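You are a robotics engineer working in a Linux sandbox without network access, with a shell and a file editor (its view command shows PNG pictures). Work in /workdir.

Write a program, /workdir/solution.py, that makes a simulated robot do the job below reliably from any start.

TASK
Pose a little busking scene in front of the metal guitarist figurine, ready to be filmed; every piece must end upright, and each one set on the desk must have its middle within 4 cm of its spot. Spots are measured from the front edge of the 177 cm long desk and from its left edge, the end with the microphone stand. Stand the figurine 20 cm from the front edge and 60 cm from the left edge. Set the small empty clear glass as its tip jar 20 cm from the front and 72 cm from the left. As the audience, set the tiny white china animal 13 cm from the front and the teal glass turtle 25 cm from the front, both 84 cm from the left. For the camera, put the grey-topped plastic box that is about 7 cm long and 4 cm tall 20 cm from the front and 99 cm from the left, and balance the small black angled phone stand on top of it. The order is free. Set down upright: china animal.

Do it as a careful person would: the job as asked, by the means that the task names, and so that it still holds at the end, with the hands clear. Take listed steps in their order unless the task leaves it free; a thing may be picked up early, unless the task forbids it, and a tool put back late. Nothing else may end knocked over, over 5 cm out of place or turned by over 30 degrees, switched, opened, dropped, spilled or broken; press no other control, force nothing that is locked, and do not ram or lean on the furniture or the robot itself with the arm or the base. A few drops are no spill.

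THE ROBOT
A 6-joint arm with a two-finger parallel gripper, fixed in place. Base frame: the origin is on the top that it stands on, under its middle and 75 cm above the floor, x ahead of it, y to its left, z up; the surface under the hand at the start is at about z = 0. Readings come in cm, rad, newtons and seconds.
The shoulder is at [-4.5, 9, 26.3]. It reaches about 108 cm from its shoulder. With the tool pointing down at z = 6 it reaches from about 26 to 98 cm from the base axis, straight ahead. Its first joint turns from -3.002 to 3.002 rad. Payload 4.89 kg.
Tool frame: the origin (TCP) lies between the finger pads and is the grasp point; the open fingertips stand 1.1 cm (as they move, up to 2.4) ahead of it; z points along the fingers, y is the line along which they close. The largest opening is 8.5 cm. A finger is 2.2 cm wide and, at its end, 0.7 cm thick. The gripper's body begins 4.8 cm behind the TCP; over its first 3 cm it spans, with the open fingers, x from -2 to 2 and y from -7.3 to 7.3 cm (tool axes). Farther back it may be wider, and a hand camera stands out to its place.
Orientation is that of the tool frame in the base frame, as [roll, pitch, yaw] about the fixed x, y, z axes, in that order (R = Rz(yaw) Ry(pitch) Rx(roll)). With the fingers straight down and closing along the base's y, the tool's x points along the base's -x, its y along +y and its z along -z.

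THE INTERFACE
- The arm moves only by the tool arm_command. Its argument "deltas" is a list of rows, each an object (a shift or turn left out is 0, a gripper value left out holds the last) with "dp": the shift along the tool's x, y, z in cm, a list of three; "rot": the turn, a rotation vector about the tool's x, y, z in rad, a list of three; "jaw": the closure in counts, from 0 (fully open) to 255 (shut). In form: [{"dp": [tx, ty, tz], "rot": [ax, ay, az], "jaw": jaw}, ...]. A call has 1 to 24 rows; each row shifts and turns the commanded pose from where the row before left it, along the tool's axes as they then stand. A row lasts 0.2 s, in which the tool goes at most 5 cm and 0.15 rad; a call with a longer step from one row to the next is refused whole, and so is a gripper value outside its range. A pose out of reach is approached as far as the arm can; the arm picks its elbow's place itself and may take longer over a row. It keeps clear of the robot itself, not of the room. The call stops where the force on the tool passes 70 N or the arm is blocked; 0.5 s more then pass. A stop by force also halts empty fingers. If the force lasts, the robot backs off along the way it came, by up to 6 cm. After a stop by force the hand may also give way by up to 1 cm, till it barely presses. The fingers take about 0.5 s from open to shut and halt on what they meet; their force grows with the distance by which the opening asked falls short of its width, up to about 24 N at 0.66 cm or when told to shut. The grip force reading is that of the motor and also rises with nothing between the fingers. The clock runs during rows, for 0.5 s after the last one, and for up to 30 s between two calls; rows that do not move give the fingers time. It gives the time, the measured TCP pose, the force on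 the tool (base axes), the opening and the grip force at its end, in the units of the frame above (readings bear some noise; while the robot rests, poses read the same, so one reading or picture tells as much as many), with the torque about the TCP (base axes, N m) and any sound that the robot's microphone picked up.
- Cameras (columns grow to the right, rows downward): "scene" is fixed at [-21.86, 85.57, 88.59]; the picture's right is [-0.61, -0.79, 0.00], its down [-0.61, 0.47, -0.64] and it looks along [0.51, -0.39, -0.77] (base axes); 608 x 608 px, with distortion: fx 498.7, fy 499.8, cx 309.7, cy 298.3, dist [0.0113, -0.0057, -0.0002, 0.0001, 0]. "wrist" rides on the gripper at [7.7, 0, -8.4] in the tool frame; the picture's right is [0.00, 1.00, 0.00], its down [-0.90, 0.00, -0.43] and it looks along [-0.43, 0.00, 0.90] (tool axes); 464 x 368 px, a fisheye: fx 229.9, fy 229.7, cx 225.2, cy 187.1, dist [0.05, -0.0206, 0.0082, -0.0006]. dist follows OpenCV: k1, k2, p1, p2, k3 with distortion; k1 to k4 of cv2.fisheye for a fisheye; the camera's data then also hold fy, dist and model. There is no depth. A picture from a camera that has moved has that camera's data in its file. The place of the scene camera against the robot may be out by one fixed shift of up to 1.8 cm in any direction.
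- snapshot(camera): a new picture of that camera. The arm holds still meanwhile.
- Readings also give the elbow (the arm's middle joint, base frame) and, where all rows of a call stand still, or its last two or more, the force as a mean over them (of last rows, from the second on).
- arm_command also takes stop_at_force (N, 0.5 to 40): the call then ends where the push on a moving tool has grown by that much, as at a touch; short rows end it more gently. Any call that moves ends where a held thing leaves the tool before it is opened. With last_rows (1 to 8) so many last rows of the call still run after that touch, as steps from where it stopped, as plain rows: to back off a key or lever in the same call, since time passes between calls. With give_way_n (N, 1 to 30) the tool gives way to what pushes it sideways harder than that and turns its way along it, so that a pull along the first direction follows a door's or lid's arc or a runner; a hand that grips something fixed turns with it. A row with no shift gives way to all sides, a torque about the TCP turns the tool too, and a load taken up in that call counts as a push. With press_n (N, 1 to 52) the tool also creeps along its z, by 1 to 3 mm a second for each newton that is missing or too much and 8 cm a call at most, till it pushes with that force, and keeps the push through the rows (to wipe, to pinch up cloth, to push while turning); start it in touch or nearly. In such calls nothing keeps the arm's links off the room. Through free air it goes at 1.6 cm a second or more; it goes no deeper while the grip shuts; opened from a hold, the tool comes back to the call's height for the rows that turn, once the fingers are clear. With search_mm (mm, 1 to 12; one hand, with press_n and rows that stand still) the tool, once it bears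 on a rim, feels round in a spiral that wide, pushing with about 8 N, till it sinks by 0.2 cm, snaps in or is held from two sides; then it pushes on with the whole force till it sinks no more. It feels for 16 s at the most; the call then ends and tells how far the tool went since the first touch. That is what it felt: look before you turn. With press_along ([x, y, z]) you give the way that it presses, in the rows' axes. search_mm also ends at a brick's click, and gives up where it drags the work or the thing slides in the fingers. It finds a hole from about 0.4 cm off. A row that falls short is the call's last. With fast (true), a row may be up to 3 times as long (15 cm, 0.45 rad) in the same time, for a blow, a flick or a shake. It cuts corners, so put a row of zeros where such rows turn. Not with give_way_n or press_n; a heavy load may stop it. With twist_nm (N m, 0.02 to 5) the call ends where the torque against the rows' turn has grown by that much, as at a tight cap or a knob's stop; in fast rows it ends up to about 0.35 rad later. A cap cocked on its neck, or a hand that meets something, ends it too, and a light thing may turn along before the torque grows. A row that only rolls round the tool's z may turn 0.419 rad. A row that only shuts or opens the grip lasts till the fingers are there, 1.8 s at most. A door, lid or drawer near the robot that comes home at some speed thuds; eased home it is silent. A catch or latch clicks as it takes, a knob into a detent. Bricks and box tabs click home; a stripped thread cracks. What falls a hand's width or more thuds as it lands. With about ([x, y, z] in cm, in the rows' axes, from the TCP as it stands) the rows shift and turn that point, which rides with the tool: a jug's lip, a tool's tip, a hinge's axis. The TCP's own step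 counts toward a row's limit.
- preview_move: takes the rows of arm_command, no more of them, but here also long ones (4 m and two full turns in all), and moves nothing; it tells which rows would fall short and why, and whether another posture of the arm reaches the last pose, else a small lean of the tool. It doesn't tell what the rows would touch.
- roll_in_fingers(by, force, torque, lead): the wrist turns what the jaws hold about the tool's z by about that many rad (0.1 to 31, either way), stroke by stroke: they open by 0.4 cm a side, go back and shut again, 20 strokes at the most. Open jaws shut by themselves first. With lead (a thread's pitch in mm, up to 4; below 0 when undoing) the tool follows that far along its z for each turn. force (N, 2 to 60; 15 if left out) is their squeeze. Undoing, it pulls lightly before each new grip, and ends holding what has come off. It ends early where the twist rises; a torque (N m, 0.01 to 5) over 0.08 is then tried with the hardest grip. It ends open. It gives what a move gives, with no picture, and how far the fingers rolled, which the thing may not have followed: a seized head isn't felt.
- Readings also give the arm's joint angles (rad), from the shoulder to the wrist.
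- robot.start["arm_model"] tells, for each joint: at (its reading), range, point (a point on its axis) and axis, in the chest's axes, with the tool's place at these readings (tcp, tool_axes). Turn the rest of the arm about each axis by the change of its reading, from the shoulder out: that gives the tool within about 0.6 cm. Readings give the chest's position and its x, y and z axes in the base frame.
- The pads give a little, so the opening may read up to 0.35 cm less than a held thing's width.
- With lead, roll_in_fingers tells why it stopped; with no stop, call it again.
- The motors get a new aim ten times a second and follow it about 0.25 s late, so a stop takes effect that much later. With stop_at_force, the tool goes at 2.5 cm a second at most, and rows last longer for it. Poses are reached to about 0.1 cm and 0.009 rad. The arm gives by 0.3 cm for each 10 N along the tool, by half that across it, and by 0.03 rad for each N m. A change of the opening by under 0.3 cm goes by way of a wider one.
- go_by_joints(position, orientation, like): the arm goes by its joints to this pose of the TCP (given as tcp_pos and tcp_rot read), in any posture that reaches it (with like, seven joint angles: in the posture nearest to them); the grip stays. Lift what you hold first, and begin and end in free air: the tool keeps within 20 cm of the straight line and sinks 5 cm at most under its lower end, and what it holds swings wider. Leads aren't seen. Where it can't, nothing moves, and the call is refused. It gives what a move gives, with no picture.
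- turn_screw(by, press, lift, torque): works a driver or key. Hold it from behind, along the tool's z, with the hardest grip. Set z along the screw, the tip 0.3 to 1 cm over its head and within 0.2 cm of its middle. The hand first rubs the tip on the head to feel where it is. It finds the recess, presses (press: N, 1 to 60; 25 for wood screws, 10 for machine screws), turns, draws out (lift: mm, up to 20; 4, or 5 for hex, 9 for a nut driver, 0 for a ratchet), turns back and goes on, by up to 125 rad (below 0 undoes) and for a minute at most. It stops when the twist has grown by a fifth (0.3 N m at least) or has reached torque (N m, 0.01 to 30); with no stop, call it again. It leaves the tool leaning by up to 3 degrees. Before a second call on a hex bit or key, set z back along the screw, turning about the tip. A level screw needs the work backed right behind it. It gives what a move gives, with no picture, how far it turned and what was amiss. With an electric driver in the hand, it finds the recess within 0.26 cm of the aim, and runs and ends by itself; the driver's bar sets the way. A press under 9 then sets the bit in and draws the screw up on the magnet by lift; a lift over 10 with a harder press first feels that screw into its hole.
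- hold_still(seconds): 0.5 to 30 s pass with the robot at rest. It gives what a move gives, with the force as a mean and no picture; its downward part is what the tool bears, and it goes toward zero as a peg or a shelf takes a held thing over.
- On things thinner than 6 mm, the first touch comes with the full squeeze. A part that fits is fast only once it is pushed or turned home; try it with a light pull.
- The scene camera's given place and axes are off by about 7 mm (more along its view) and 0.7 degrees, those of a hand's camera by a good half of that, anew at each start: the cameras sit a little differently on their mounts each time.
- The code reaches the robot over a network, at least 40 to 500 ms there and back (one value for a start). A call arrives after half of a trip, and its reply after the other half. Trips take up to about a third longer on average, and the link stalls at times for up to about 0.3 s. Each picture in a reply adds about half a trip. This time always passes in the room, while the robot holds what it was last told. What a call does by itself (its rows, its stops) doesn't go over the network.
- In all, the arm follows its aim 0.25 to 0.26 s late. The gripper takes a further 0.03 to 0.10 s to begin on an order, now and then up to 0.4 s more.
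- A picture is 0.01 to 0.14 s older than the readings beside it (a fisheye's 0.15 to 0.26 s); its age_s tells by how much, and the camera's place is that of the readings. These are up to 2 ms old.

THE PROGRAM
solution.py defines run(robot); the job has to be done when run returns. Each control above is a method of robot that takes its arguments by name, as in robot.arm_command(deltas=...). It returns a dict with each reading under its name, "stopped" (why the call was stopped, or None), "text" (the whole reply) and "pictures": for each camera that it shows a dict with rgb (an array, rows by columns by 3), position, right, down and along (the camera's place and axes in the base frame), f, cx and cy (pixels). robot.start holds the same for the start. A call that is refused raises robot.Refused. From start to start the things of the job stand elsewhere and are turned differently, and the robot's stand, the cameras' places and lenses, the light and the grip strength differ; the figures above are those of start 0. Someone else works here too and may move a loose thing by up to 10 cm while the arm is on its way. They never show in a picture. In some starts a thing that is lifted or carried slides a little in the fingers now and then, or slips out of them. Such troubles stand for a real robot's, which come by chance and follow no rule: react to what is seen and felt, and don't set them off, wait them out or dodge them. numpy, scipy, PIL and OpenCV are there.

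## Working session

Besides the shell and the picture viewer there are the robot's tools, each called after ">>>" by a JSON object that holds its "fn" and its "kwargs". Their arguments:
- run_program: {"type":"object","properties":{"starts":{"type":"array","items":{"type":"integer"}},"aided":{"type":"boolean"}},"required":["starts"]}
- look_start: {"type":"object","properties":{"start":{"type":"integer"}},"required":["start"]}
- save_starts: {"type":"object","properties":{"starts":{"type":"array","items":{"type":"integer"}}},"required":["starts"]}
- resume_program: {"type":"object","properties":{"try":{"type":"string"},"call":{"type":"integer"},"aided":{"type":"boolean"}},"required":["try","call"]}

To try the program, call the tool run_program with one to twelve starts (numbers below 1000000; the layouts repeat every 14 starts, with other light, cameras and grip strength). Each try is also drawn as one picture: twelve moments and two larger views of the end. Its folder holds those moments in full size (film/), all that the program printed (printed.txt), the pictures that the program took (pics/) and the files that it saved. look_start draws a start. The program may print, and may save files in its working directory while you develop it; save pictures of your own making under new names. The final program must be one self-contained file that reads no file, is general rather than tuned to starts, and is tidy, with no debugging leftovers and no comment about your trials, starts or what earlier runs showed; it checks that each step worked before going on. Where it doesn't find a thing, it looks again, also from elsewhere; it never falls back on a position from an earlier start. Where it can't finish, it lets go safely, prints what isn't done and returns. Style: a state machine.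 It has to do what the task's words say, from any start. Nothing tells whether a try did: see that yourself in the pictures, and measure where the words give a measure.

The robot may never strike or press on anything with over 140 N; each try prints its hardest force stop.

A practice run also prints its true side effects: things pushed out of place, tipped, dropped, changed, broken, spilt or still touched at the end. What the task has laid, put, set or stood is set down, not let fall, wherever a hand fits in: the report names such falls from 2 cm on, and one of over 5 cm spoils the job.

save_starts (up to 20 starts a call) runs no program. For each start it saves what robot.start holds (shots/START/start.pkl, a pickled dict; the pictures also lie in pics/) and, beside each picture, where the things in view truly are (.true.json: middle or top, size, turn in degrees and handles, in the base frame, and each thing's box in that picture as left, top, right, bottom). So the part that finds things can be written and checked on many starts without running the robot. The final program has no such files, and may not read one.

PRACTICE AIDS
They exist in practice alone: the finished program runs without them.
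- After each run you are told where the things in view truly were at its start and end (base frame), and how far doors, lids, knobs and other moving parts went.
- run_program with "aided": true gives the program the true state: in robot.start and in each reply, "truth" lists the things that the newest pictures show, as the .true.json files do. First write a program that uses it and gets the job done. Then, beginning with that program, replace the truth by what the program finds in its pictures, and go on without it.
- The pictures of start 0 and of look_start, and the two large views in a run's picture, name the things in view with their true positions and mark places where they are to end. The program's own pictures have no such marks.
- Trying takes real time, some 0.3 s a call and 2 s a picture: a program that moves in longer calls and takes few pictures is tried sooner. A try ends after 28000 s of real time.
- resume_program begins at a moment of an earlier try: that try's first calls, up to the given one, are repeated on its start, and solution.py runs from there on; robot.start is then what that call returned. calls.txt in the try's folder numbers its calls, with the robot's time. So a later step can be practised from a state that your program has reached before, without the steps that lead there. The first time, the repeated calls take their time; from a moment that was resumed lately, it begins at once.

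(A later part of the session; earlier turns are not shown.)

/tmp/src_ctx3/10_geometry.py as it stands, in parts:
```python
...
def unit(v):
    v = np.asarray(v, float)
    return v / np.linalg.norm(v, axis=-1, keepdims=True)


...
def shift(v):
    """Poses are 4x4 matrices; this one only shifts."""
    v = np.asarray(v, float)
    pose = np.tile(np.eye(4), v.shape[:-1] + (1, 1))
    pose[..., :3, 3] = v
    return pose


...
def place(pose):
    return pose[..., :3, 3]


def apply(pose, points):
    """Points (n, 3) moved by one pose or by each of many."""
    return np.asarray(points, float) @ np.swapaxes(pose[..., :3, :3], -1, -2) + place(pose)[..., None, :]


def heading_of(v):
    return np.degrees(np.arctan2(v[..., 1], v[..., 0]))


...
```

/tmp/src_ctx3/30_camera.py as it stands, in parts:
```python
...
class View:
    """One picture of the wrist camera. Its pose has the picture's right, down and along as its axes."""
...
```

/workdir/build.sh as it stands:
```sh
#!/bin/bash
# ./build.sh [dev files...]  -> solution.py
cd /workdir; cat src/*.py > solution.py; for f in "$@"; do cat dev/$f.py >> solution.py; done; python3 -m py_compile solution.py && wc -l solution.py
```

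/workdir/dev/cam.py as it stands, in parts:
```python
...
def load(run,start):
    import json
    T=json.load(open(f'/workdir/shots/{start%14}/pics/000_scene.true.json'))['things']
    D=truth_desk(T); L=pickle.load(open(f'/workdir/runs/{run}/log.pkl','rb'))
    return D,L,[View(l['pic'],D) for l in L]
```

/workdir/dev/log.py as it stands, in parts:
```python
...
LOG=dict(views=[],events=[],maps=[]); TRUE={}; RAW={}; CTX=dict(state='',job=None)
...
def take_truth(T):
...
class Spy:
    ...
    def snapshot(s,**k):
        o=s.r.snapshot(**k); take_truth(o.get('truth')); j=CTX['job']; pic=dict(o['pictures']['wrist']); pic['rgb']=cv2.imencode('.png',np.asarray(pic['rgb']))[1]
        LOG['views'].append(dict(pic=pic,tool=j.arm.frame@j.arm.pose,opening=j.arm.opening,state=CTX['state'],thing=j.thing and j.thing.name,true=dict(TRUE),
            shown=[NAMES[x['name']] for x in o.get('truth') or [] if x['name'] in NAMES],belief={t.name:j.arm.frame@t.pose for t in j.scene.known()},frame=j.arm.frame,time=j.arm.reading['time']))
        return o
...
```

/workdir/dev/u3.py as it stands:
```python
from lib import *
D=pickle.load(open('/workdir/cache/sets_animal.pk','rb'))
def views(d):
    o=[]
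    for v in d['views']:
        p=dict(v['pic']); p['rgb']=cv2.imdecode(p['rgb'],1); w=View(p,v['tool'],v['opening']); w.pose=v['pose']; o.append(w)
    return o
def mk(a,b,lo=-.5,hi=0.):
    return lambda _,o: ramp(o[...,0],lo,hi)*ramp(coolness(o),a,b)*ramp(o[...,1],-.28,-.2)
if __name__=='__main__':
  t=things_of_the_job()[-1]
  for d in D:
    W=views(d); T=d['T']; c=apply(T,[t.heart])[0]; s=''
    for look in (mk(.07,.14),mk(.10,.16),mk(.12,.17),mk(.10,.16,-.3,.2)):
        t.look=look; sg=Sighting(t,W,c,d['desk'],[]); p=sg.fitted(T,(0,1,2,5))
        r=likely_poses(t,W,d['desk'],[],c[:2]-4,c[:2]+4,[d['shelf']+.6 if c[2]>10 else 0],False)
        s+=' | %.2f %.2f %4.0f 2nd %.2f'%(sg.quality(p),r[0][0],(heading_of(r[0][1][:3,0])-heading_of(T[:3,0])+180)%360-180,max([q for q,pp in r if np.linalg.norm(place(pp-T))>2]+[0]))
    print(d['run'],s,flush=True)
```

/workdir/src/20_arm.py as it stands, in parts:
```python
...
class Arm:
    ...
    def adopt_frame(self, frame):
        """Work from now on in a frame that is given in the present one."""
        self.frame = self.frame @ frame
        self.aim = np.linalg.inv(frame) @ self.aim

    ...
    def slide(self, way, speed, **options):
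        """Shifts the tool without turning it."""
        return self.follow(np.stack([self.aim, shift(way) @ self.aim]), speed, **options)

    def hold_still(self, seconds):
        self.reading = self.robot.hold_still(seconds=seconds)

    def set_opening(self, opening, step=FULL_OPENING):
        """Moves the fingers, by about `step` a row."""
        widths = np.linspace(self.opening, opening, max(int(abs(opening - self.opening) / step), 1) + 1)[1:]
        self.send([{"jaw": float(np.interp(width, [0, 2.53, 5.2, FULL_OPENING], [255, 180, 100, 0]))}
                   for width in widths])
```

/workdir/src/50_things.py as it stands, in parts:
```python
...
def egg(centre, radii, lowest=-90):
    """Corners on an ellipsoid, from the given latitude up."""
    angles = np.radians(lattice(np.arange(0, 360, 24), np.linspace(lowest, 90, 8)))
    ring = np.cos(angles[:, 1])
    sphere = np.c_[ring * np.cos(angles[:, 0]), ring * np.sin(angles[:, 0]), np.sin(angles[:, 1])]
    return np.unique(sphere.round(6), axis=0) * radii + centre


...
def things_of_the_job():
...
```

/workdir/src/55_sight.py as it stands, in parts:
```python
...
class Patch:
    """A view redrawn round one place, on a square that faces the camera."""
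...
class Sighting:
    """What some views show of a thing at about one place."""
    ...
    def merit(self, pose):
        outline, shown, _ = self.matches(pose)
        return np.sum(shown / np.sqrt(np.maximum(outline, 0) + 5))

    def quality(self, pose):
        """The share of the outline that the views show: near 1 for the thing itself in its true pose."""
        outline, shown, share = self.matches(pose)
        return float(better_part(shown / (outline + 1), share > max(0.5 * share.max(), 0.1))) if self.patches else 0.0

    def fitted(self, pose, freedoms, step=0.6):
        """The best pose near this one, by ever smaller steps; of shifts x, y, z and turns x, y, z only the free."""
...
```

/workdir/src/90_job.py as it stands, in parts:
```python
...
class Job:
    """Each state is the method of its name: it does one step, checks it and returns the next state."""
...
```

View /workdir/pics/a.png

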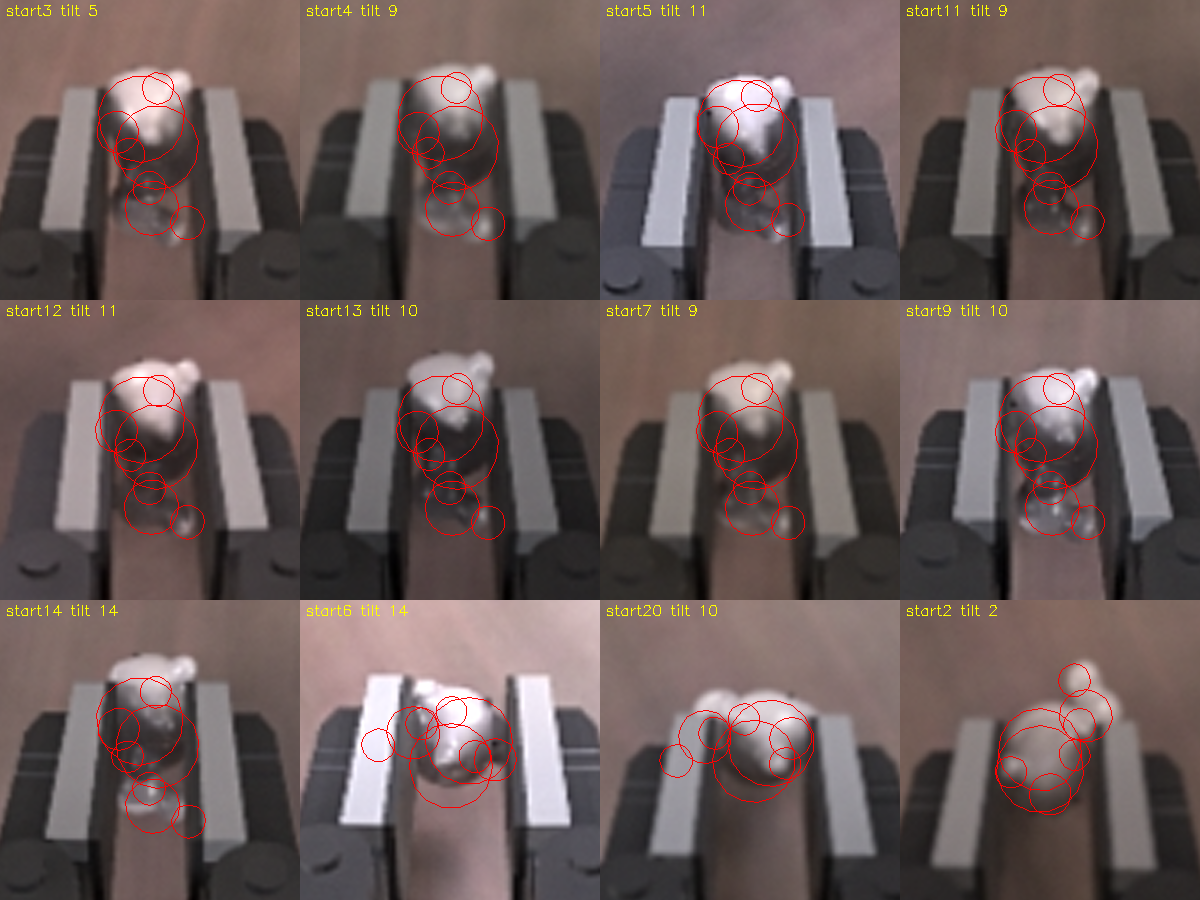

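```bash
cd /workdir && awk '$2>500 && $2<545' runs/021_start14/calls.txt; grep "plan pick" runs/021_start14/events.txt | sed -n 6p | cut -c1-250; python3 - <<'E'
import json
for n in ('scene','wrist'):
    for x in json.load(open(f'/workdir/shots/0/pics/000_{n}.true.json'))['things']:
        if 'centre' in x and x['centre'][2]>20: print(x['name'],x['centre'],x['size'])
E
```

```text
198 502.5 s arm_command
199 502.9 s snapshot
200 507.1 s arm_command
201 507.4 s snapshot
202 510.4 s arm_command
203 512.0 s arm_command
204 513.3 s arm_command
205 516.6 s arm_command
206 523.2 s arm_command
207 529.0 s arm_command
208 533.2 s arm_command
209 535.7 s arm_command
210 536.1 s snapshot
211 539.0 s arm_command
212 540.9 s arm_command
213 544.0 s arm_command
214 544.4 s snapshot
 502.5   130 reach     plan pick [60.6  72.51 28.32] z [-0.69  0.33 -0.64] x [-0.58  0.28  0.77] inobj [ 0.99 -0.7   2.97] put [82.79 13.11  2.97] z [ 0.76  0.08 -0.64]
small china animal [59.0, 77.0, 26.7] [2.8, 1.7, 2.7]
teal glass turtle [61.4, 53.8, 26.8] [12.3, 7.7, 5.2]
orange lip balm [58.8, 45.9, 26.6] [5.1, 1.6, 1.6]
baseball [60.3, 40.4, 27.9] [7.3, 7.3, 7.3]
small china animal [59.0, 77.0, 26.7] [2.8, 1.7, 2.7]
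teal glass turtle [61.4, 53.8, 26.8] [12.3, 7.7, 5.2]
orange lip balm [58.8, 45.9, 26.6] [5.1, 1.6, 1.6]
baseball [60.3, 40.4, 27.9] [7.3, 7.3, 7.3]
```

```bash
cd /workdir && cat > dev/e4.py <<'E'

def raw(name='small china animal'):
    x=RAW[name]; return place(np.linalg.inv(LOG['F'])@shift(x['centre'])).round(2),round(x['yaw'],1),x['tilt'],x['foot_top_z']
def run(robot):
    L=pickle.load(open('/workdir/runs/021_start14/log.pkl','rb'))
    spy=Spy(robot); spy.start=dict(robot.start,arm_model=L['start']['arm_model']); spy.start['chest position']=L['start']['chest position']
    LOG['F']=L['F']; job=CTX['job']=Job(spy); arm=job.arm; arm.adopt_frame(L['F']); del L
    take_truth(robot.snapshot(camera='wrist')['truth']); print([ (n,raw(n)[0]) for n in RAW if 'centre' in RAW[n]]); print('start',raw())
    def jaw(w,step=.35):
        arm.set_opening(w,step); print('ask',w,'open',arm.opening,'N',arm.reading['gripper_force'],*raw())
    jaw(1.15); jaw(1.9); jaw(1.1); jaw(1.9); jaw(1.1); jaw(2.2)
    print('deeper',arm.slide(.2*arm.aim[:3,2],.2,stop_at_force=4),arm.reading['wrist_force'],raw()); jaw(1.1); jaw(2.2)
    print('deeper',arm.slide(.2*arm.aim[:3,2],.2,stop_at_force=4),arm.reading['wrist_force'],raw()); jaw(1.1); jaw(2.2); jaw(1.1)
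    print([ (n,raw(n)[0]) for n in RAW if 'centre' in RAW[n]])
E
./build.sh log e4
```

```text
1621 solution.py
```

>>> {"fn": "resume_program", "kwargs": {"try": "021_start14", "call": 202, "aided": true}}

```text
start 14: the program crashed; ended at 505 s after 1 calls; force stops 0; side effects: none; picture: runs/022_start14/film.png
truly, at the start (base frame, cm): guitarist figurine middle [12.6, 57.2, 8.9], turned -134.0 degrees; desk front strip top [0.5, 50.0, 0.0], turned -90.0 degrees; small glass middle [13.3, 44.6, 1.8], turned -70.0 degrees; small china animal middle [59.0, 77.0, 26.7], turned -90.0 degrees; project box middle [20.0, 36.0, 2.1], turned -90.0 degrees; phone stand middle [22.7, 45.5, 3.3], turned -28.0 degrees; teal glass turtle middle [61.4, 53.8, 26.8], turned -78.0 degrees
truly, at the end (base frame, cm): guitarist figurine middle [5.2, 76.3, 8.9], turned -123.0 degrees; desk front strip top [0.5, 50.0, 0.0], turned -90.0 degrees; small glass middle [5.8, 64.5, 1.8], turned -61.0 degrees; small china animal middle [59.0, 77.0, 26.7], turned -90.0 degrees; project box middle [5.7, 37.6, 2.1], turned -70.0 degrees; phone stand middle [5.7, 37.4, 7.4], turned -70.0 degrees; teal glass turtle middle [11.3, 52.2, 2.6], turned -48.0 degrees; acrylic riser middle [58.2, 81.2, 26.9], turned -79.0 degrees; plastic case lid middle [64.2, 73.2, 26.7], turned -82.0 degrees; small plastic case middle [64.2, 73.2, 26.0], turned -82.0 degrees; brass turtle middle [59.9, 65.6, 25.7], turned -86.0 degrees; copper pipe middle [57.5, 90.2, 30.7], turned -90.0 degrees; grey eraser middle [57.0, 59.9, 24.7], turned -84.0 degrees; volume knob middle [54.4, 73.0, 5.2], turned to 0.0 degrees (shut 0.0, open 270.0); audio interface middle [55.3, 71.1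, 2.3], turned -81.0 degrees; head thumb screw middle [42.2, 97.8, 28.0], turned to 0.0 degrees (shut 0.0, open 180.0)
truly, parts that move: left control key slides from 0 (shut) to 4 (open) mm: -0 at the start, -0 to -0 on the way, -0 at the end; system key slides from 0 (shut) to 4 (open) mm: -0 at the start, -0 to -0 on the way, -0 at the end; mute button slides from 0 (shut) to 3 (open) mm: -0 at the start, -0 to -0 on the way, -0 at the end; microphone turns from -25 (shut) to 25 (open) degrees: 0 at the start, 0 to 0 on the way, 0 at the end; head thumb screw turns from 0 (shut) to 180 (open) degrees: 0 at the start, 0 to 0 on the way, 0 at the end; left shift key slides from 0 (shut) to 4 (open) mm: -0 at the start, -0 to -0 on the way, -0 at the end; left alt key slides from 0 (shut) to 4 (open) mm: -0 at the start, -0 to -0 on the way, -0 at the end; caps lock key slides from 0 (shut) to 4 (open) mm: -0 at the start, -0 to -0 on the way, -0 at the end
Traceback (most recent call last):
  File "solution.py", line 1615, in run
    take_truth(robot.snapshot(camera='wrist')['truth']); print([ (n,raw(n)[0]) for n in RAW if 'centre' in RAW[n]]); print('start',raw())
                                                                    ~~~^^^
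  File "solution.py", line 1610, in raw
    x=RAW[name]; return place(np.linalg.inv(LOG['F'])@shift(x['centre'])).round(2),round(x['yaw'],1),x['tilt'],x['foot_top_z']
                                                                                         ~^^^^^^^
KeyError: 'yaw'
```

```bash
cd /workdir && sed -i "s/round(x\['yaw'\],1),x\['tilt'\],x\['foot_top_z'\]/x.get('yaw'),x.get('tilt'),x.get('foot_top_z')/; s/(n,raw(n)\[0\]) for n in RAW if 'centre' in RAW\[n\]/(n,raw(n)[0]) for n in RAW if 'riser' in n/" dev/e4.py && ./build.sh log e4
```

```text
1621 solution.py
```

>>> {"fn": "resume_program", "kwargs": {"try": "021_start14", "call": 202, "aided": true}}

```text
start 14: the program ran to its end; ended at 524 s after 14 calls; force stops 0; side effects: white mouse is still touched; picture: runs/023_start14/film.png
truly, at the start (base frame, cm): guitarist figurine middle [12.6, 57.2, 8.9], turned -134.0 degrees; desk front strip top [0.5, 50.0, 0.0], turned -90.0 degrees; small glass middle [13.3, 44.6, 1.8], turned -70.0 degrees; small china animal middle [59.0, 77.0, 26.7], turned -90.0 degrees; project box middle [20.0, 36.0, 2.1], turned -90.0 degrees; phone stand middle [22.7, 45.5, 3.3], turned -28.0 degrees; teal glass turtle middle [61.4, 53.8, 26.8], turned -78.0 degrees
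truly, at the end (base frame, cm): guitarist figurine middle [5.2, 76.3, 8.9], turned -123.0 degrees; desk front strip top [0.5, 50.0, 0.0], turned -90.0 degrees; small glass middle [5.8, 64.5, 1.8], turned -61.0 degrees; small china animal middle [58.9, 77.2, 26.7], turned -106.0 degrees; project box middle [5.7, 37.6, 2.1], turned -70.0 degrees; phone stand middle [5.7, 37.4, 7.4], turned -70.0 degrees; teal glass turtle middle [11.3, 52.2, 2.6], turned -48.0 degrees; acrylic riser middle [58.1, 81.4, 26.9], turned -82.0 degrees; plastic case lid middle [64.2, 73.2, 26.7], turned -82.0 degrees; small plastic case middle [64.2, 73.2, 26.0], turned -82.0 degrees; brass turtle middle [59.9, 65.6, 25.7], turned -86.0 degrees; copper pipe middle [57.5, 90.2, 30.7], turned -90.0 degrees; grey eraser middle [57.0, 59.9, 24.7], turned -84.0 degrees; volume knob middle [54.4, 73.0, 5.2], turned to 0.0 degrees (shut 0.0, open 270.0); audio interface middle [55.3, 71.1, 2.3], turned -81.0 degrees; head thumb screw middle [42.2, 97.8, 28.0], turned to 0.0 degrees (shut 0.0, open 180.0)
truly, parts that move: volume knob turns from 0 (shut) to 270 (open) degrees: 0 at the start, 0 to 0 on the way, 0 at the end; head thumb screw turns from 0 (shut) to 180 (open) degrees: 0 at the start, 0 to 0 on the way, 0 at the end
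[('acrylic riser', array([55.8, 72.2, 26.9]))]
start (array([60. , 73. , 26.7]), -90.0, 3, [25.3, 28.1])
ask 1.15 open 1.44 N 9.3 [59.9 72.9 26.7] -99.0 11 [25.1, 28.2]
ask 1.9 open 1.84 N 0.1 [59.8 72.8 26.7] -99.0 3 [25.3, 28.1]
ask 1.1 open 1.43 N 9.7 [59.9 72.9 26.7] -104.0 8 [25.2, 28.2]
ask 1.9 open 1.86 N 0.1 [59.8 72.8 26.7] -103.0 3 [25.3, 28.1]
ask 1.1 open 1.39 N 10.4 [59.8 72.9 26.7] -103.0 6 [25.2, 28.1]
ask 2.2 open 2.19 N 0.1 [59.8 72.9 26.7] -103.0 3 [25.3, 28.1]
deeper False [0.3, 0.2, -0.1] (array([59.8, 72.9, 26.7]), -103.0, 3, [25.3, 28.1])
ask 1.1 open 1.43 N 12.1 [59.8 72.9 26.7] -104.0 6 [25.2, 28.1]
ask 2.2 open 2.19 N 0.1 [59.8 72.8 26.7] -104.0 3 [25.3, 28.1]
deeper False [0.2, 0.0, 0.1] (array([59.8, 72.8, 26.7]), -104.0, 3, [25.3, 28.1])
ask 1.1 open 1.54 N 15.2 [59.8 72.9 26.7] -106.0 4 [25.3, 28.1]
ask 2.2 open 2.19 N 0.2 [59.8 72.9 26.7] -106.0 3 [25.3, 28.1]
ask 1.1 open 1.56 N 15.1 [59.8 72.9 26.7] -106.0 3 [25.3, 28.1]
[('acrylic riser', array([55.6, 72.1, 26.9]))]
```

```bash
cd /workdir && python3 - <<'E'
s=open('dev/e4.py').read().split("    jaw(1.15); jaw(1.9)")[0]
s+='''    print('deeper',arm.slide(.25*arm.aim[:3,2],.2,stop_at_force=4),arm.reading['wrist_force'],raw(),raw('acrylic riser')); jaw(1.15); jaw(1.9); jaw(1.15); jaw(1.9); jaw(1.15)
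    print(raw('acrylic riser'))
    arm.slide(np.array([.8,-.7,3.1]),.4); arm.slide(np.array([10,-20,0]),2); arm.slide(np.array([5,0,0]),2); arm.hold_still(10); take_truth(robot.snapshot(camera='wrist')['truth']); print(arm.opening,raw())
'''
open('dev/e4.py','w').write(s)
E
./build.sh log e4; cat dev/r3.py; ls cache
```

```text
1620 solution.py
from q6 import *
def report(p,t):
    G=p.pick; h=heading_of(G[:3,2]); cl={k:min(Obstacles(None,P).distance(G@shift(-b*Z),hand_balls(p.opening),3) for b in (0,.5,1,2,3,5)).round(2) for k,P in TRUEO.items()}
    loc=apply(np.linalg.inv(p.grasp@shift(tip_ahead(p.width)*Z)),t.points); m,w,d=pad_contacts(loc[None]); pn=apply(np.linalg.inv(p.grasp@shift(tip_ahead(p.width)*Z)),[t.parts[0].mean(0)])[0]; x,y,z=loc.T; k=(abs(x)<1.1)&(z<0); c=[loc[k][np.argmax(s*y[k])][[0,2]].round(1) for s in (1,-1)]
    return 'head %4.0f lean %2.0f y %4.0f cam %.1f w %.1f fault %.2f head %s c %s %s fl %.2f put %2.0f'%(h,np.degrees(np.arccos(-G[2,2])),heading_of(G[:3,1])%180,G[2,0],p.width,d[0],pn[[0,2]].round(1),*c,Obstacles(None,np.zeros((1,3)),t.support).over_floor(G,hand_balls(p.width)),np.degrees(np.arccos(-p.put[2,2])))+''.join(' %s %.2f'%kv for kv in cl.items())
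if __name__=='__main__':
  for f in sorted(glob.glob('/workdir/cache/*%s*.pkl'%(sys.argv[1] if sys.argv[1:] else ''))):
    S,t=cached(f); t0=time.time()
    P=list(plans_for(t,*(S.goals(t) if t.upright else S.parking(t)),S.obstacles(t,t.support),S.obstacles(t))); print(f[15:],place(t.pose),len(P),'%.0fs'%(time.time()-t0))
    for p in P[::3][:2]: print('  ',report(p,t))
013_start0_animal_0.pkl
013_start2_animal_0.pkl
013_start2_animal_6.pkl
013_start2_turtle_0.pkl
013_start9_animal_0.pkl
015_start14_animal_0.pkl
015_start14_animal_14.pkl
015_start14_animal_28.pkl
015_start14_turtle_0.pkl
015_start17_animal_0.pkl
015_start17_turtle_0.pkl
019_start10_turtle_0.pkl
019_start4_turtle_0.pkl
019_start5_turtle_0.pkl
020_start8_turtle_0.pkl
near_animal.pk
sets_animal.pk
```

>>> {"fn": "resume_program", "kwargs": {"try": "021_start14", "call": 202, "aided": true}}

```text
start 14: the program ran to its end; ended at 535 s after 12 calls; force stops 0; side effects: white mouse is still touched; picture: runs/024_start14/film.png
truly, at the start (base frame, cm): guitarist figurine middle [12.6, 57.2, 8.9], turned -134.0 degrees; desk front strip top [0.5, 50.0, 0.0], turned -90.0 degrees; small glass middle [13.3, 44.6, 1.8], turned -70.0 degrees; small china animal middle [59.0, 77.0, 26.7], turned -90.0 degrees; project box middle [20.0, 36.0, 2.1], turned -90.0 degrees; phone stand middle [22.7, 45.5, 3.3], turned -28.0 degrees; teal glass turtle middle [61.4, 53.8, 26.8], turned -78.0 degrees
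truly, at the end (base frame, cm): guitarist figurine middle [5.2, 76.3, 8.9], turned -123.0 degrees; desk front strip top [0.5, 50.0, 0.0], turned -90.0 degrees; small glass middle [5.8, 64.5, 1.8], turned -61.0 degrees; small china animal middle [38.1, 61.3, 29.7], turned -107.0 degrees; project box middle [5.7, 37.6, 2.1], turned -70.0 degrees; phone stand middle [5.7, 37.4, 7.4], turned -70.0 degrees; teal glass turtle middle [11.3, 52.2, 2.6], turned -48.0 degrees; grey eraser middle [57.0, 59.9, 24.7], turned -84.0 degrees; brass turtle middle [59.9, 65.6, 25.7], turned -86.0 degrees; monitor power button middle [62.8, 58.5, 33.1], slid to -0.0 (shut 0.0, open 0.2); orange lip balm middle [58.8, 45.9, 26.6], turned 22.0 degrees; finned heat sink middle [58.6, 46.0, 25.0], turned -90.0 degrees; black power adapter middle [49.1, 55.8, 3.9], turned -93.0 degrees; tilde key middle [39.0, 52.7, 2.8], slid to -0.0 (shut 0.0, open 0.4); escape key middle [41.3, 53.0, 2.9], slid to -0.0 (shut 0.0, open 0.4); charger cable plug middle [58.4, 54.3, 11.3], turned -93.0 degrees
truly, parts that move: volume knob turns from 0 (shut) to 270 (open) degrees: 0 at the start, 0 to 0 on the way, 0 at the end; head thumb screw turns from 0 (shut) to 180 (open) degrees: 0 at the start, 0 to 0 on the way, 0 at the end; tilde key slides from 0 (shut) to 4 (open) mm: -0 at the start, -0 to -0 on the way, -0 at the end; escape key slides from 0 (shut) to 4 (open) mm: -0 at the start, -0 to -0 on the way, -0 at the end; tab key slides from 0 (shut) to 4 (open) mm: -0 at the start, -0 to -0 on the way, -0 at the end; monitor power button slides from 0 (shut) to 2 (open) mm: -0 at the start, -0 to -0 on the way, -0 at the end
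[('acrylic riser', array([55.8, 72.2, 26.9]))]
start (array([60. , 73. , 26.7]), -90.0, 3, [25.3, 28.1])
deeper False [0.8, -0.4, 0.4] (array([60. , 73. , 26.7]), -90.0, 3, [25.3, 28.1]) (array([55.7, 72.2, 26.9]), -80.0, 0, [25.4, 28.5])
ask 1.15 open 1.47 N 11.9 [59.8 72.9 26.7] -106.0 4 [25.3, 28.1]
ask 1.9 open 1.93 N 0.1 [59.8 72.8 26.7] -106.0 3 [25.3, 28.1]
ask 1.15 open 1.5 N 10.9 [59.8 72.8 26.7] -107.0 3 [25.3, 28.1]
ask 1.9 open 1.91 N 0.0 [59.8 72.8 26.7] -107.0 3 [25.3, 28.1]
ask 1.15 open 1.53 N 12.8 [59.8 72.8 26.7] -107.0 3 [25.3, 28.1]
(array([55.6, 72.2, 26.9]), -82.0, 0, [25.4, 28.5])
1.5 (array([75.7, 52.1, 29.7]), -107.0, 3, [28.4, 31.1])
```

```bash
cd /workdir/dev && grep -n "TRUEO" q6.py | cut -c1-400; timeout 550 python3 r3.py animal 2>&1 | cut -c1-190
```

```text
5:TRUEO=dict(riser=obox((56,72.2,26.9),(4,3,3.1),12),mon=dense((40,77,32.3),(81.2,78,50),.3),pipe=np.vstack([hoop(1.1,z)+(46.8,71.5,0) for z in np.arange(24,37.3,.2)]))
7:    G=p.pick; h=heading_of(G[:3,2]); cl={k:min(Obstacles(None,P).distance(G@shift(-b*Z),hand_balls(t.opening),3) for b in (0,.5,1,2,3,5)).round(2) for k,P in TRUEO.items()}
013_start0_animal_0.pkl [60.05 73.01 25.35] 8 11s
   head  155 lean 50 y   65 cam 0.8 w 1.7 fault 3.51 head [ 0.7 -0.8] c [-0.4 -0.1] [ 0.6 -0.7] fl 0.22 put 50 riser -0.15 mon 0.68 pipe 3.00
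   head  149 lean 40 y   59 cam 0.6 w 1.6 fault 4.71 head [ 0.7 -0.5] c [-0.1 -0.1] [ 0.6 -0.5] fl 0.53 put 40 riser -0.12 mon 1.24 pipe 3.00
013_start2_animal_0.pkl [50.05 72.01 25.6 ] 8 21s
   head  116 lean 40 y   26 cam 0.6 w 1.5 fault 0.26 head [ 0.2 -0.8] c [ 0.3 -0.6] [ 0.1 -0.8] fl 0.62 put 40 riser 0.96 mon 3.00 pipe 0.16
   head  116 lean 40 y   26 cam 0.6 w 1.5 fault 0.26 head [ 0.2 -0.8] c [ 0.3 -0.6] [ 0.1 -0.8] fl 0.62 put 40 riser 0.96 mon 3.00 pipe 0.16
013_start2_animal_6.pkl [56.05 76.83 26.96] 3 14s
   head  110 lean 30 y   20 cam -0.5 w 2.7 fault 0.64 head [ 0.4 -0.3] c [ 0.5 -0.3] [ 0.2 -0.7] fl 0.19 put 30 riser 0.16 mon 0.68 pipe 2.12
013_start9_animal_0.pkl [60.04 72.87 25.46] 8 11s
   head  155 lean 55 y   65 cam 0.8 w 1.7 fault 3.57 head [ 0.4 -0.5] c [-0.5 -0. ] [ 0.4 -0.5] fl 0.50 put 55 riser -0.16 mon 1.12 pipe 3.00
   head  155 lean 50 y   65 cam 0.8 w 1.6 fault 4.18 head [ 0.7 -0.6] c [-0.2 -0.1] [ 0.6 -0.5] fl 0.38 put 50 riser -0.03 mon 1.00 pipe 3.00
015_start14_animal_0.pkl [60.15 72.95 25.41] 8 10s
   head  155 lean 50 y   65 cam 0.8 w 1.6 fault 4.18 head [ 0.7 -0.6] c [-0.2 -0.1] [ 0.6 -0.5] fl 0.38 put 50 riser 0.10 mon 0.92 pipe 3.00
   head  155 lean 50 y   65 cam 0.8 w 1.6 fault 3.70 head [ 0.4 -0.6] c [-0.5 -0.1] [ 0.4 -0.5] fl 0.55 put 50 riser -0.01 mon 0.87 pipe 3.00
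015_start14_animal_14.pkl [63.17 72.99 25.45] 8 16s
   head  121 lean 45 y   31 cam 0.7 w 1.8 fault 1.89 head [ 0.  -1.1] c [-0.9 -0.2] [-1. -0.] fl 0.56 put 45 riser 2.12 mon 3.00 pipe 3.00
   head  115 lean 50 y   25 cam 0.8 w 1.7 fault 2.33 head [ 0.  -1.1] c [-1.  -0.3] [-1. -0.] fl 0.56 put 50 riser 2.26 mon 3.00 pipe 3.00
015_start14_animal_28.pkl [62.28 72.68 25.93] 3 14s
   head   91 lean 20 y    1 cam -0.3 w 2.8 fault 0.01 head [-1.1 -0.5] c [ 0.5 -0.6] [ 0.6 -0.7] fl 0.08 put 20 riser 1.00 mon 1.99 pipe 3.00
015_start17_animal_0.pkl [60.13 72.92 25.45] 8 8s
   head  150 lean 40 y   60 cam 0.6 w 1.6 fault 3.36 head [ 0.4 -0.5] c [-0.3 -0.1] [ 0.4 -0.5] fl 0.67 put 40 riser -0.18 mon 1.16 pipe 3.00
   head  150 lean 45 y   60 cam 0.7 w 1.7 fault 3.57 head [ 0.4 -0.5] c [-0.5 -0.1] [ 0.4 -0.5] fl 0.60 put 45 riser -0.18 mon 1.41 pipe 3.00
```

```bash
cd /workdir/dev && cat q3.py; cat v4.py; cat u4.py
```

```text
from lib import *
T={t.name:t for t in things_of_the_job()}; n=sys.argv[1]; t=T[n]
Patch.SIZE=128
groups=[]
for r in ('013_start0','013_start2','013_start9'):
    L,V=loadlog(r); tone=tone_of(L,V); print(tone,np.percentile([np.median(v.tones[v.usable>0,0]) for v in V],[5,50,95]))
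    by={}
    for v in V:
        if v.state=='carry' or n not in v.true or v.true[n][1]>10 or (v.state=='study' and v.thing=='phone stand' and sum(w.state=='study' and w.time<v.time for w in V)>6): continue
        P=v.true[n][0]; c=apply(P,[t.heart])[0]
        if n in v.shown and np.linalg.norm(c-place(v.pose))<{'china animal':29,'guitarist figurine':48}.get(n,40): by.setdefault(tuple(np.round(place(P),1)),[]).append(v)
    for k,W in by.items():
        P=W[0].true[n][0]; S=Sighting(t,W,apply(P,[t.heart])[0],tone,[])
        if S.patches: groups.append([S,P,P])
print([len(g[0].patches) for g in groups])
if n=='china animal':
    x=np.array([(-0.6,-0.05,2.05,.66),(-0.35,0.1,0.85,.75),(-1,-0.4,0.38,.38),(0.55,-0.4,0.42,.42),(1.1,0.1,0.55,.3),(0.2,-0.4,1.3,.28),(-0.3,.3,2.6,.2),(-1.0,0,2.6,.2),(-1,-.5,1.3,.25),(-.4,-.6,1.95,.25)])
    build=lambda x:[egg(b[:3],max(b[3],.1)) for b in x]; steps=(.16,.08,.08,.04,.04,.02)
if n=='guitarist figurine':
    x=np.array([(0.2,-0.2,15.8,1.05,1.45,16.6,0),(-3.25,-2.25,3.25,2.25,0,0,0)]+[(*a,*b,r) for a,b,r in [((0.5, 0, 14.8), (1.5, 0, 8.7), 0.45),((1.5, 0, 8.7), (1.5, 0, 0.5), 0.4), ((1.5, 0, 8.7), (-1.3, -0.4, 0.5), 0.4),((0.5, 0, 13.5), (-1.9, -0.3, 12.3), 0.35), ((-1.9, -0.3, 12.3), (-2.3, -0.8, 9.5), 0.35),((0.5, 0, 13.5), (4.8, -0.6, 12.3), 0.35), ((-1.0, -0.8, 8.0), (6.3, -1.5, 14.3), 0.35),((-4.2, -0.2, 7.0), (0.5, -0.9, 9.2), 0.4), ((-1.25, -0.8, 3.8), (0.5, -0.9, 9.2), 0.4)]])
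    build=lambda x:[egg(x[0,:3],x[0,3]),egg((*x[0,:2],x[0,5]),(x[0,4],x[0,4],17.7-x[0,5]),0),block((*x[1,:2],0),(*x[1,2:4],.3))]+[rod(b[:3],b[3:6],max(b[6],.2)) for b in x[2:]]; steps=(.6,.4,.3,.2,.1)
if n=='phone stand':
    x=np.array([[-2.2,2.3,2.0,1.6,.4,.8,-1.8,-1.4,6.5,-2.1,.3,-1.2,4.5,.4,2]])
    def build(x):
        a=x[0]; w=a[14]; return [block((a[0], -w, 0), (a[1], w, a[13])), block((a[2], -w, 0), (a[1], w, a[3])),np.vstack([block((a[4], -w, 0.4), (a[5], w, 0.4)), block((a[6], -w, a[8]), (a[7], w, a[8]))]),np.vstack([block((a[9], -a[10], 0.4), (0.4, a[10], 0.4)), block((a[11], -a[10], a[12]), (a[11]+.1, a[10], a[12]))])]
    steps=(.4,.4,.2,.1,.05)
if n=='turtle':
    x=np.array([(0,0,.6,4.9,3.55,4.6),(6,0,2.4,1.3,.9,.9)]+[(a,b,.6,.8,.8,.6) for a in (-3.7,3.5) for b in (-3.2,3.2)])
    build=lambda x:[egg(x[0,:3],x[0,3:],0)]+[egg(b[:3],b[3:]) for b in x[1:]]; steps=(.3,.2,.1,.05)
def total(x):
    t.parts=build(x); return sum(S.merit(P) for S,P,_ in groups)
for st in steps:
    best=total(x)
    for i in np.ndindex(x.shape):
        for s in (st,-st):
            y=x.copy(); y[i]+=s; m=total(y)
            if m>best+1e-6: best,x=m,y; break
    total(x)
    if st<steps[0]:
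        for g in groups: g[1]=g[0].fitted(g[1],[0,1,5]+[2]*int(place(g[2])[2]>10),.1)
    print(st,round(best,1),np.array([S.quality(P) for S,P,_ in groups]))
print(x); print([err(t,P,Q) for _,P,Q in groups])
from lib import *
D=pickle.load(open('/workdir/cache/near_animal.pk','rb')); t=things_of_the_job()[-1]; ims=[]; seen=[]
def vw(d):
    p=dict(d['pic']); p['rgb']=cv2.imdecode(p['rgb'],1); w=View(p,d['tool'],d['opening']); w.pose=d['pose']; return w
if __name__=='__main__':
  for d in sorted([d for d in D if d['state']=='reach'],key=lambda d:heading_of(d['eye'])):
    e=unit(d['eye'])
    if any(e@s>.97 for s in seen): continue
    seen.append(e); v=vw(d); sg=Sighting(t,[v],apply(d['B'],[t.heart])[0],d['desk'],[]); B=sg.fitted(d['B'],(0,1),.2)
    c=apply(B,[t.heart])[0]; im,M=crop(v,c,2.,210); im=im.copy(); m=np.zeros(im.shape[:2],np.uint8)
    for part in t.parts: cv2.fillConvexPoly(m,cv2.convexHull(np.int32(v.project(apply(B,part))@M[:,:2].T+M[:,2])),1)
    im[cv2.morphologyEx(m,cv2.MORPH_GRADIENT,np.ones((2,2)))>0]=(255,0,0)
    cv2.putText(im,'az %d el %d'%(heading_of(e),np.degrees(np.arcsin(e[2]))),(5,15),0,.5,(255,255,0)); ims.append(im)
  save(ims[:24],6)
from u3 import *
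t=things_of_the_job()[-1]; rng=np.random.default_rng(int(sys.argv[1]))
for d in D[int(sys.argv[1])::2]:
    W=views(d); T=d['T']; c=apply(T,[t.heart])[0]; s=''; t0=time.time()
    for k in range(4):
        o=c[:2]+rng.uniform(-.5,.5,2)
        r=likely_poses(t,W,d['desk'],[],o-2,o+2,[d['shelf']+.6 if c[2]>10 else 0],True)
        s+=' | %.2f %4.0f %s'%(r[0][0],(heading_of(r[0][1][:3,0])-heading_of(T[:3,0])+180)%360-180,'' if r[0][1][2,2]>.95 else 'LYING')
    print(d['run'],s,'%.0f s'%(time.time()-t0),flush=True)
```

```bash
cd /workdir/dev && sed -n 1,12p u3.py | cut -c1-220; cat > w2.py <<'E'
from u3 import *
t=things_of_the_job()[-1]; Patch.SIZE=128; groups=[]
for d in D:
    T=d['T']
    if d.get('tilt',0)>10: continue
    S=Sighting(t,views(d),apply(T,[t.heart])[0],d['desk'],[]); P=S.fitted(T,(0,1,2,5),.2)
    if S.quality(P)>.6: groups.append([S,P,T])
ND=pickle.load(open('/workdir/cache/near_animal.pk','rb')); seen=[]
for d in ND:
    e=unit(d['eye'])
    if d['state']!='reach' or any(e@s>.985 for s in seen): continue
    p=dict(d['pic']); p['rgb']=cv2.imdecode(p['rgb'],1); w=View(p,d['tool'],d['opening']); w.pose=d['pose']
    S=Sighting(t,[w],apply(d['B'],[t.heart])[0],d['desk'],[])
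    if S.quality(S.fitted(d['B'],(0,1),.2))>.5: seen.append(e); groups.append([S,S.fitted(d['B'],(0,1),.2),None])
print(len(groups),len(seen))
x=np.array([(-0.66,-0.12,2.08,.71,.71,.71),(-0.38,0.05,0.88,.74,.74,.85),(-1.05,-.44,.39,.39,0,0),(.52,-.44,.49,.49,0,0),(1.03,.02,.57,.3,0,0),(.3,-.4,1.27,.28,0,0),(-.88,.26,2.58,.25,0,0),(-.22,-.53,1.98,.26,0,0),(-.2,.1,2.6,.2,0,0)])
build=lambda x:[egg(b[:3],b[3:] if i<2 else max(b[3],.1)) for i,b in enumerate(x)]
def total(x):
    t.parts=build(x); return sum(S.merit(P)*(1 if T is not None else 3) for S,P,T in groups)
print(total(x))
for st in (.12,.08,.04,.04,.02):
    best=total(x)
    for i in np.ndindex(x.shape):
        if i[0]>1 and i[1]>3: continue
        for s in (st,-st):
            y=x.copy(); y[i]+=s; m=total(y)
            if m>best+1e-6: best,x=m,y; break
    total(x)
    for g in groups: g[1]=g[0].fitted(g[1],[0,1,2,5] if g[2] is not None else [0,1],.08)
    print(st,round(best,1),np.mean([S.quality(P) for S,P,_ in groups]),flush=True)
print(x); print(np.array([[*place(P-T),(heading_of(P[:3,0])-heading_of(T[:3,0])+180)%360-180] for _,P,T in groups if T is not None]).mean(0))
E
timeout 570 python3 w2.py
```

```text
from lib import *
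D=pickle.load(open('/workdir/cache/sets_animal.pk','rb'))
def views(d):
    o=[]
    for v in d['views']:
        p=dict(v['pic']); p['rgb']=cv2.imdecode(p['rgb'],1); w=View(p,v['tool'],v['opening']); w.pose=v['pose']; o.append(w)
    return o
def mk(a,b,lo=-.5,hi=0.):
    return lambda _,o: ramp(o[...,0],lo,hi)*ramp(coolness(o),a,b)*ramp(o[...,1],-.28,-.2)
if __name__=='__main__':
  t=things_of_the_job()[-1]
  for d in D:
29 11
2670.4358012897997
0.12 2737.4 0.8058299215050869
0.08 2766.0 0.8085691240508454
0.04 2773.1 0.8145813133521322
0.04 2777.2 0.8145932782111998
0.02 2781.4 0.818696019760494
[[-0.66 -0.12  2.04  0.83  0.71  0.63]
 [-0.38  0.01  1.02  0.76  0.74  0.91]
 [-1.05 -0.44  0.43  0.37  0.    0.  ]
 [ 0.52 -0.44  0.49  0.49  0.    0.  ]
 [ 1.03  0.02  0.57  0.3   0.    0.  ]
 [ 0.26 -0.42  1.31  0.28  0.    0.  ]
 [-0.94  0.38  2.56  0.25  0.    0.  ]
 [-0.34 -0.41  1.98  0.26  0.    0.  ]
 [-0.32 -0.02  2.52  0.08  0.    0.  ]]
[ 0.1  -0.06  0.1  -0.03]
```

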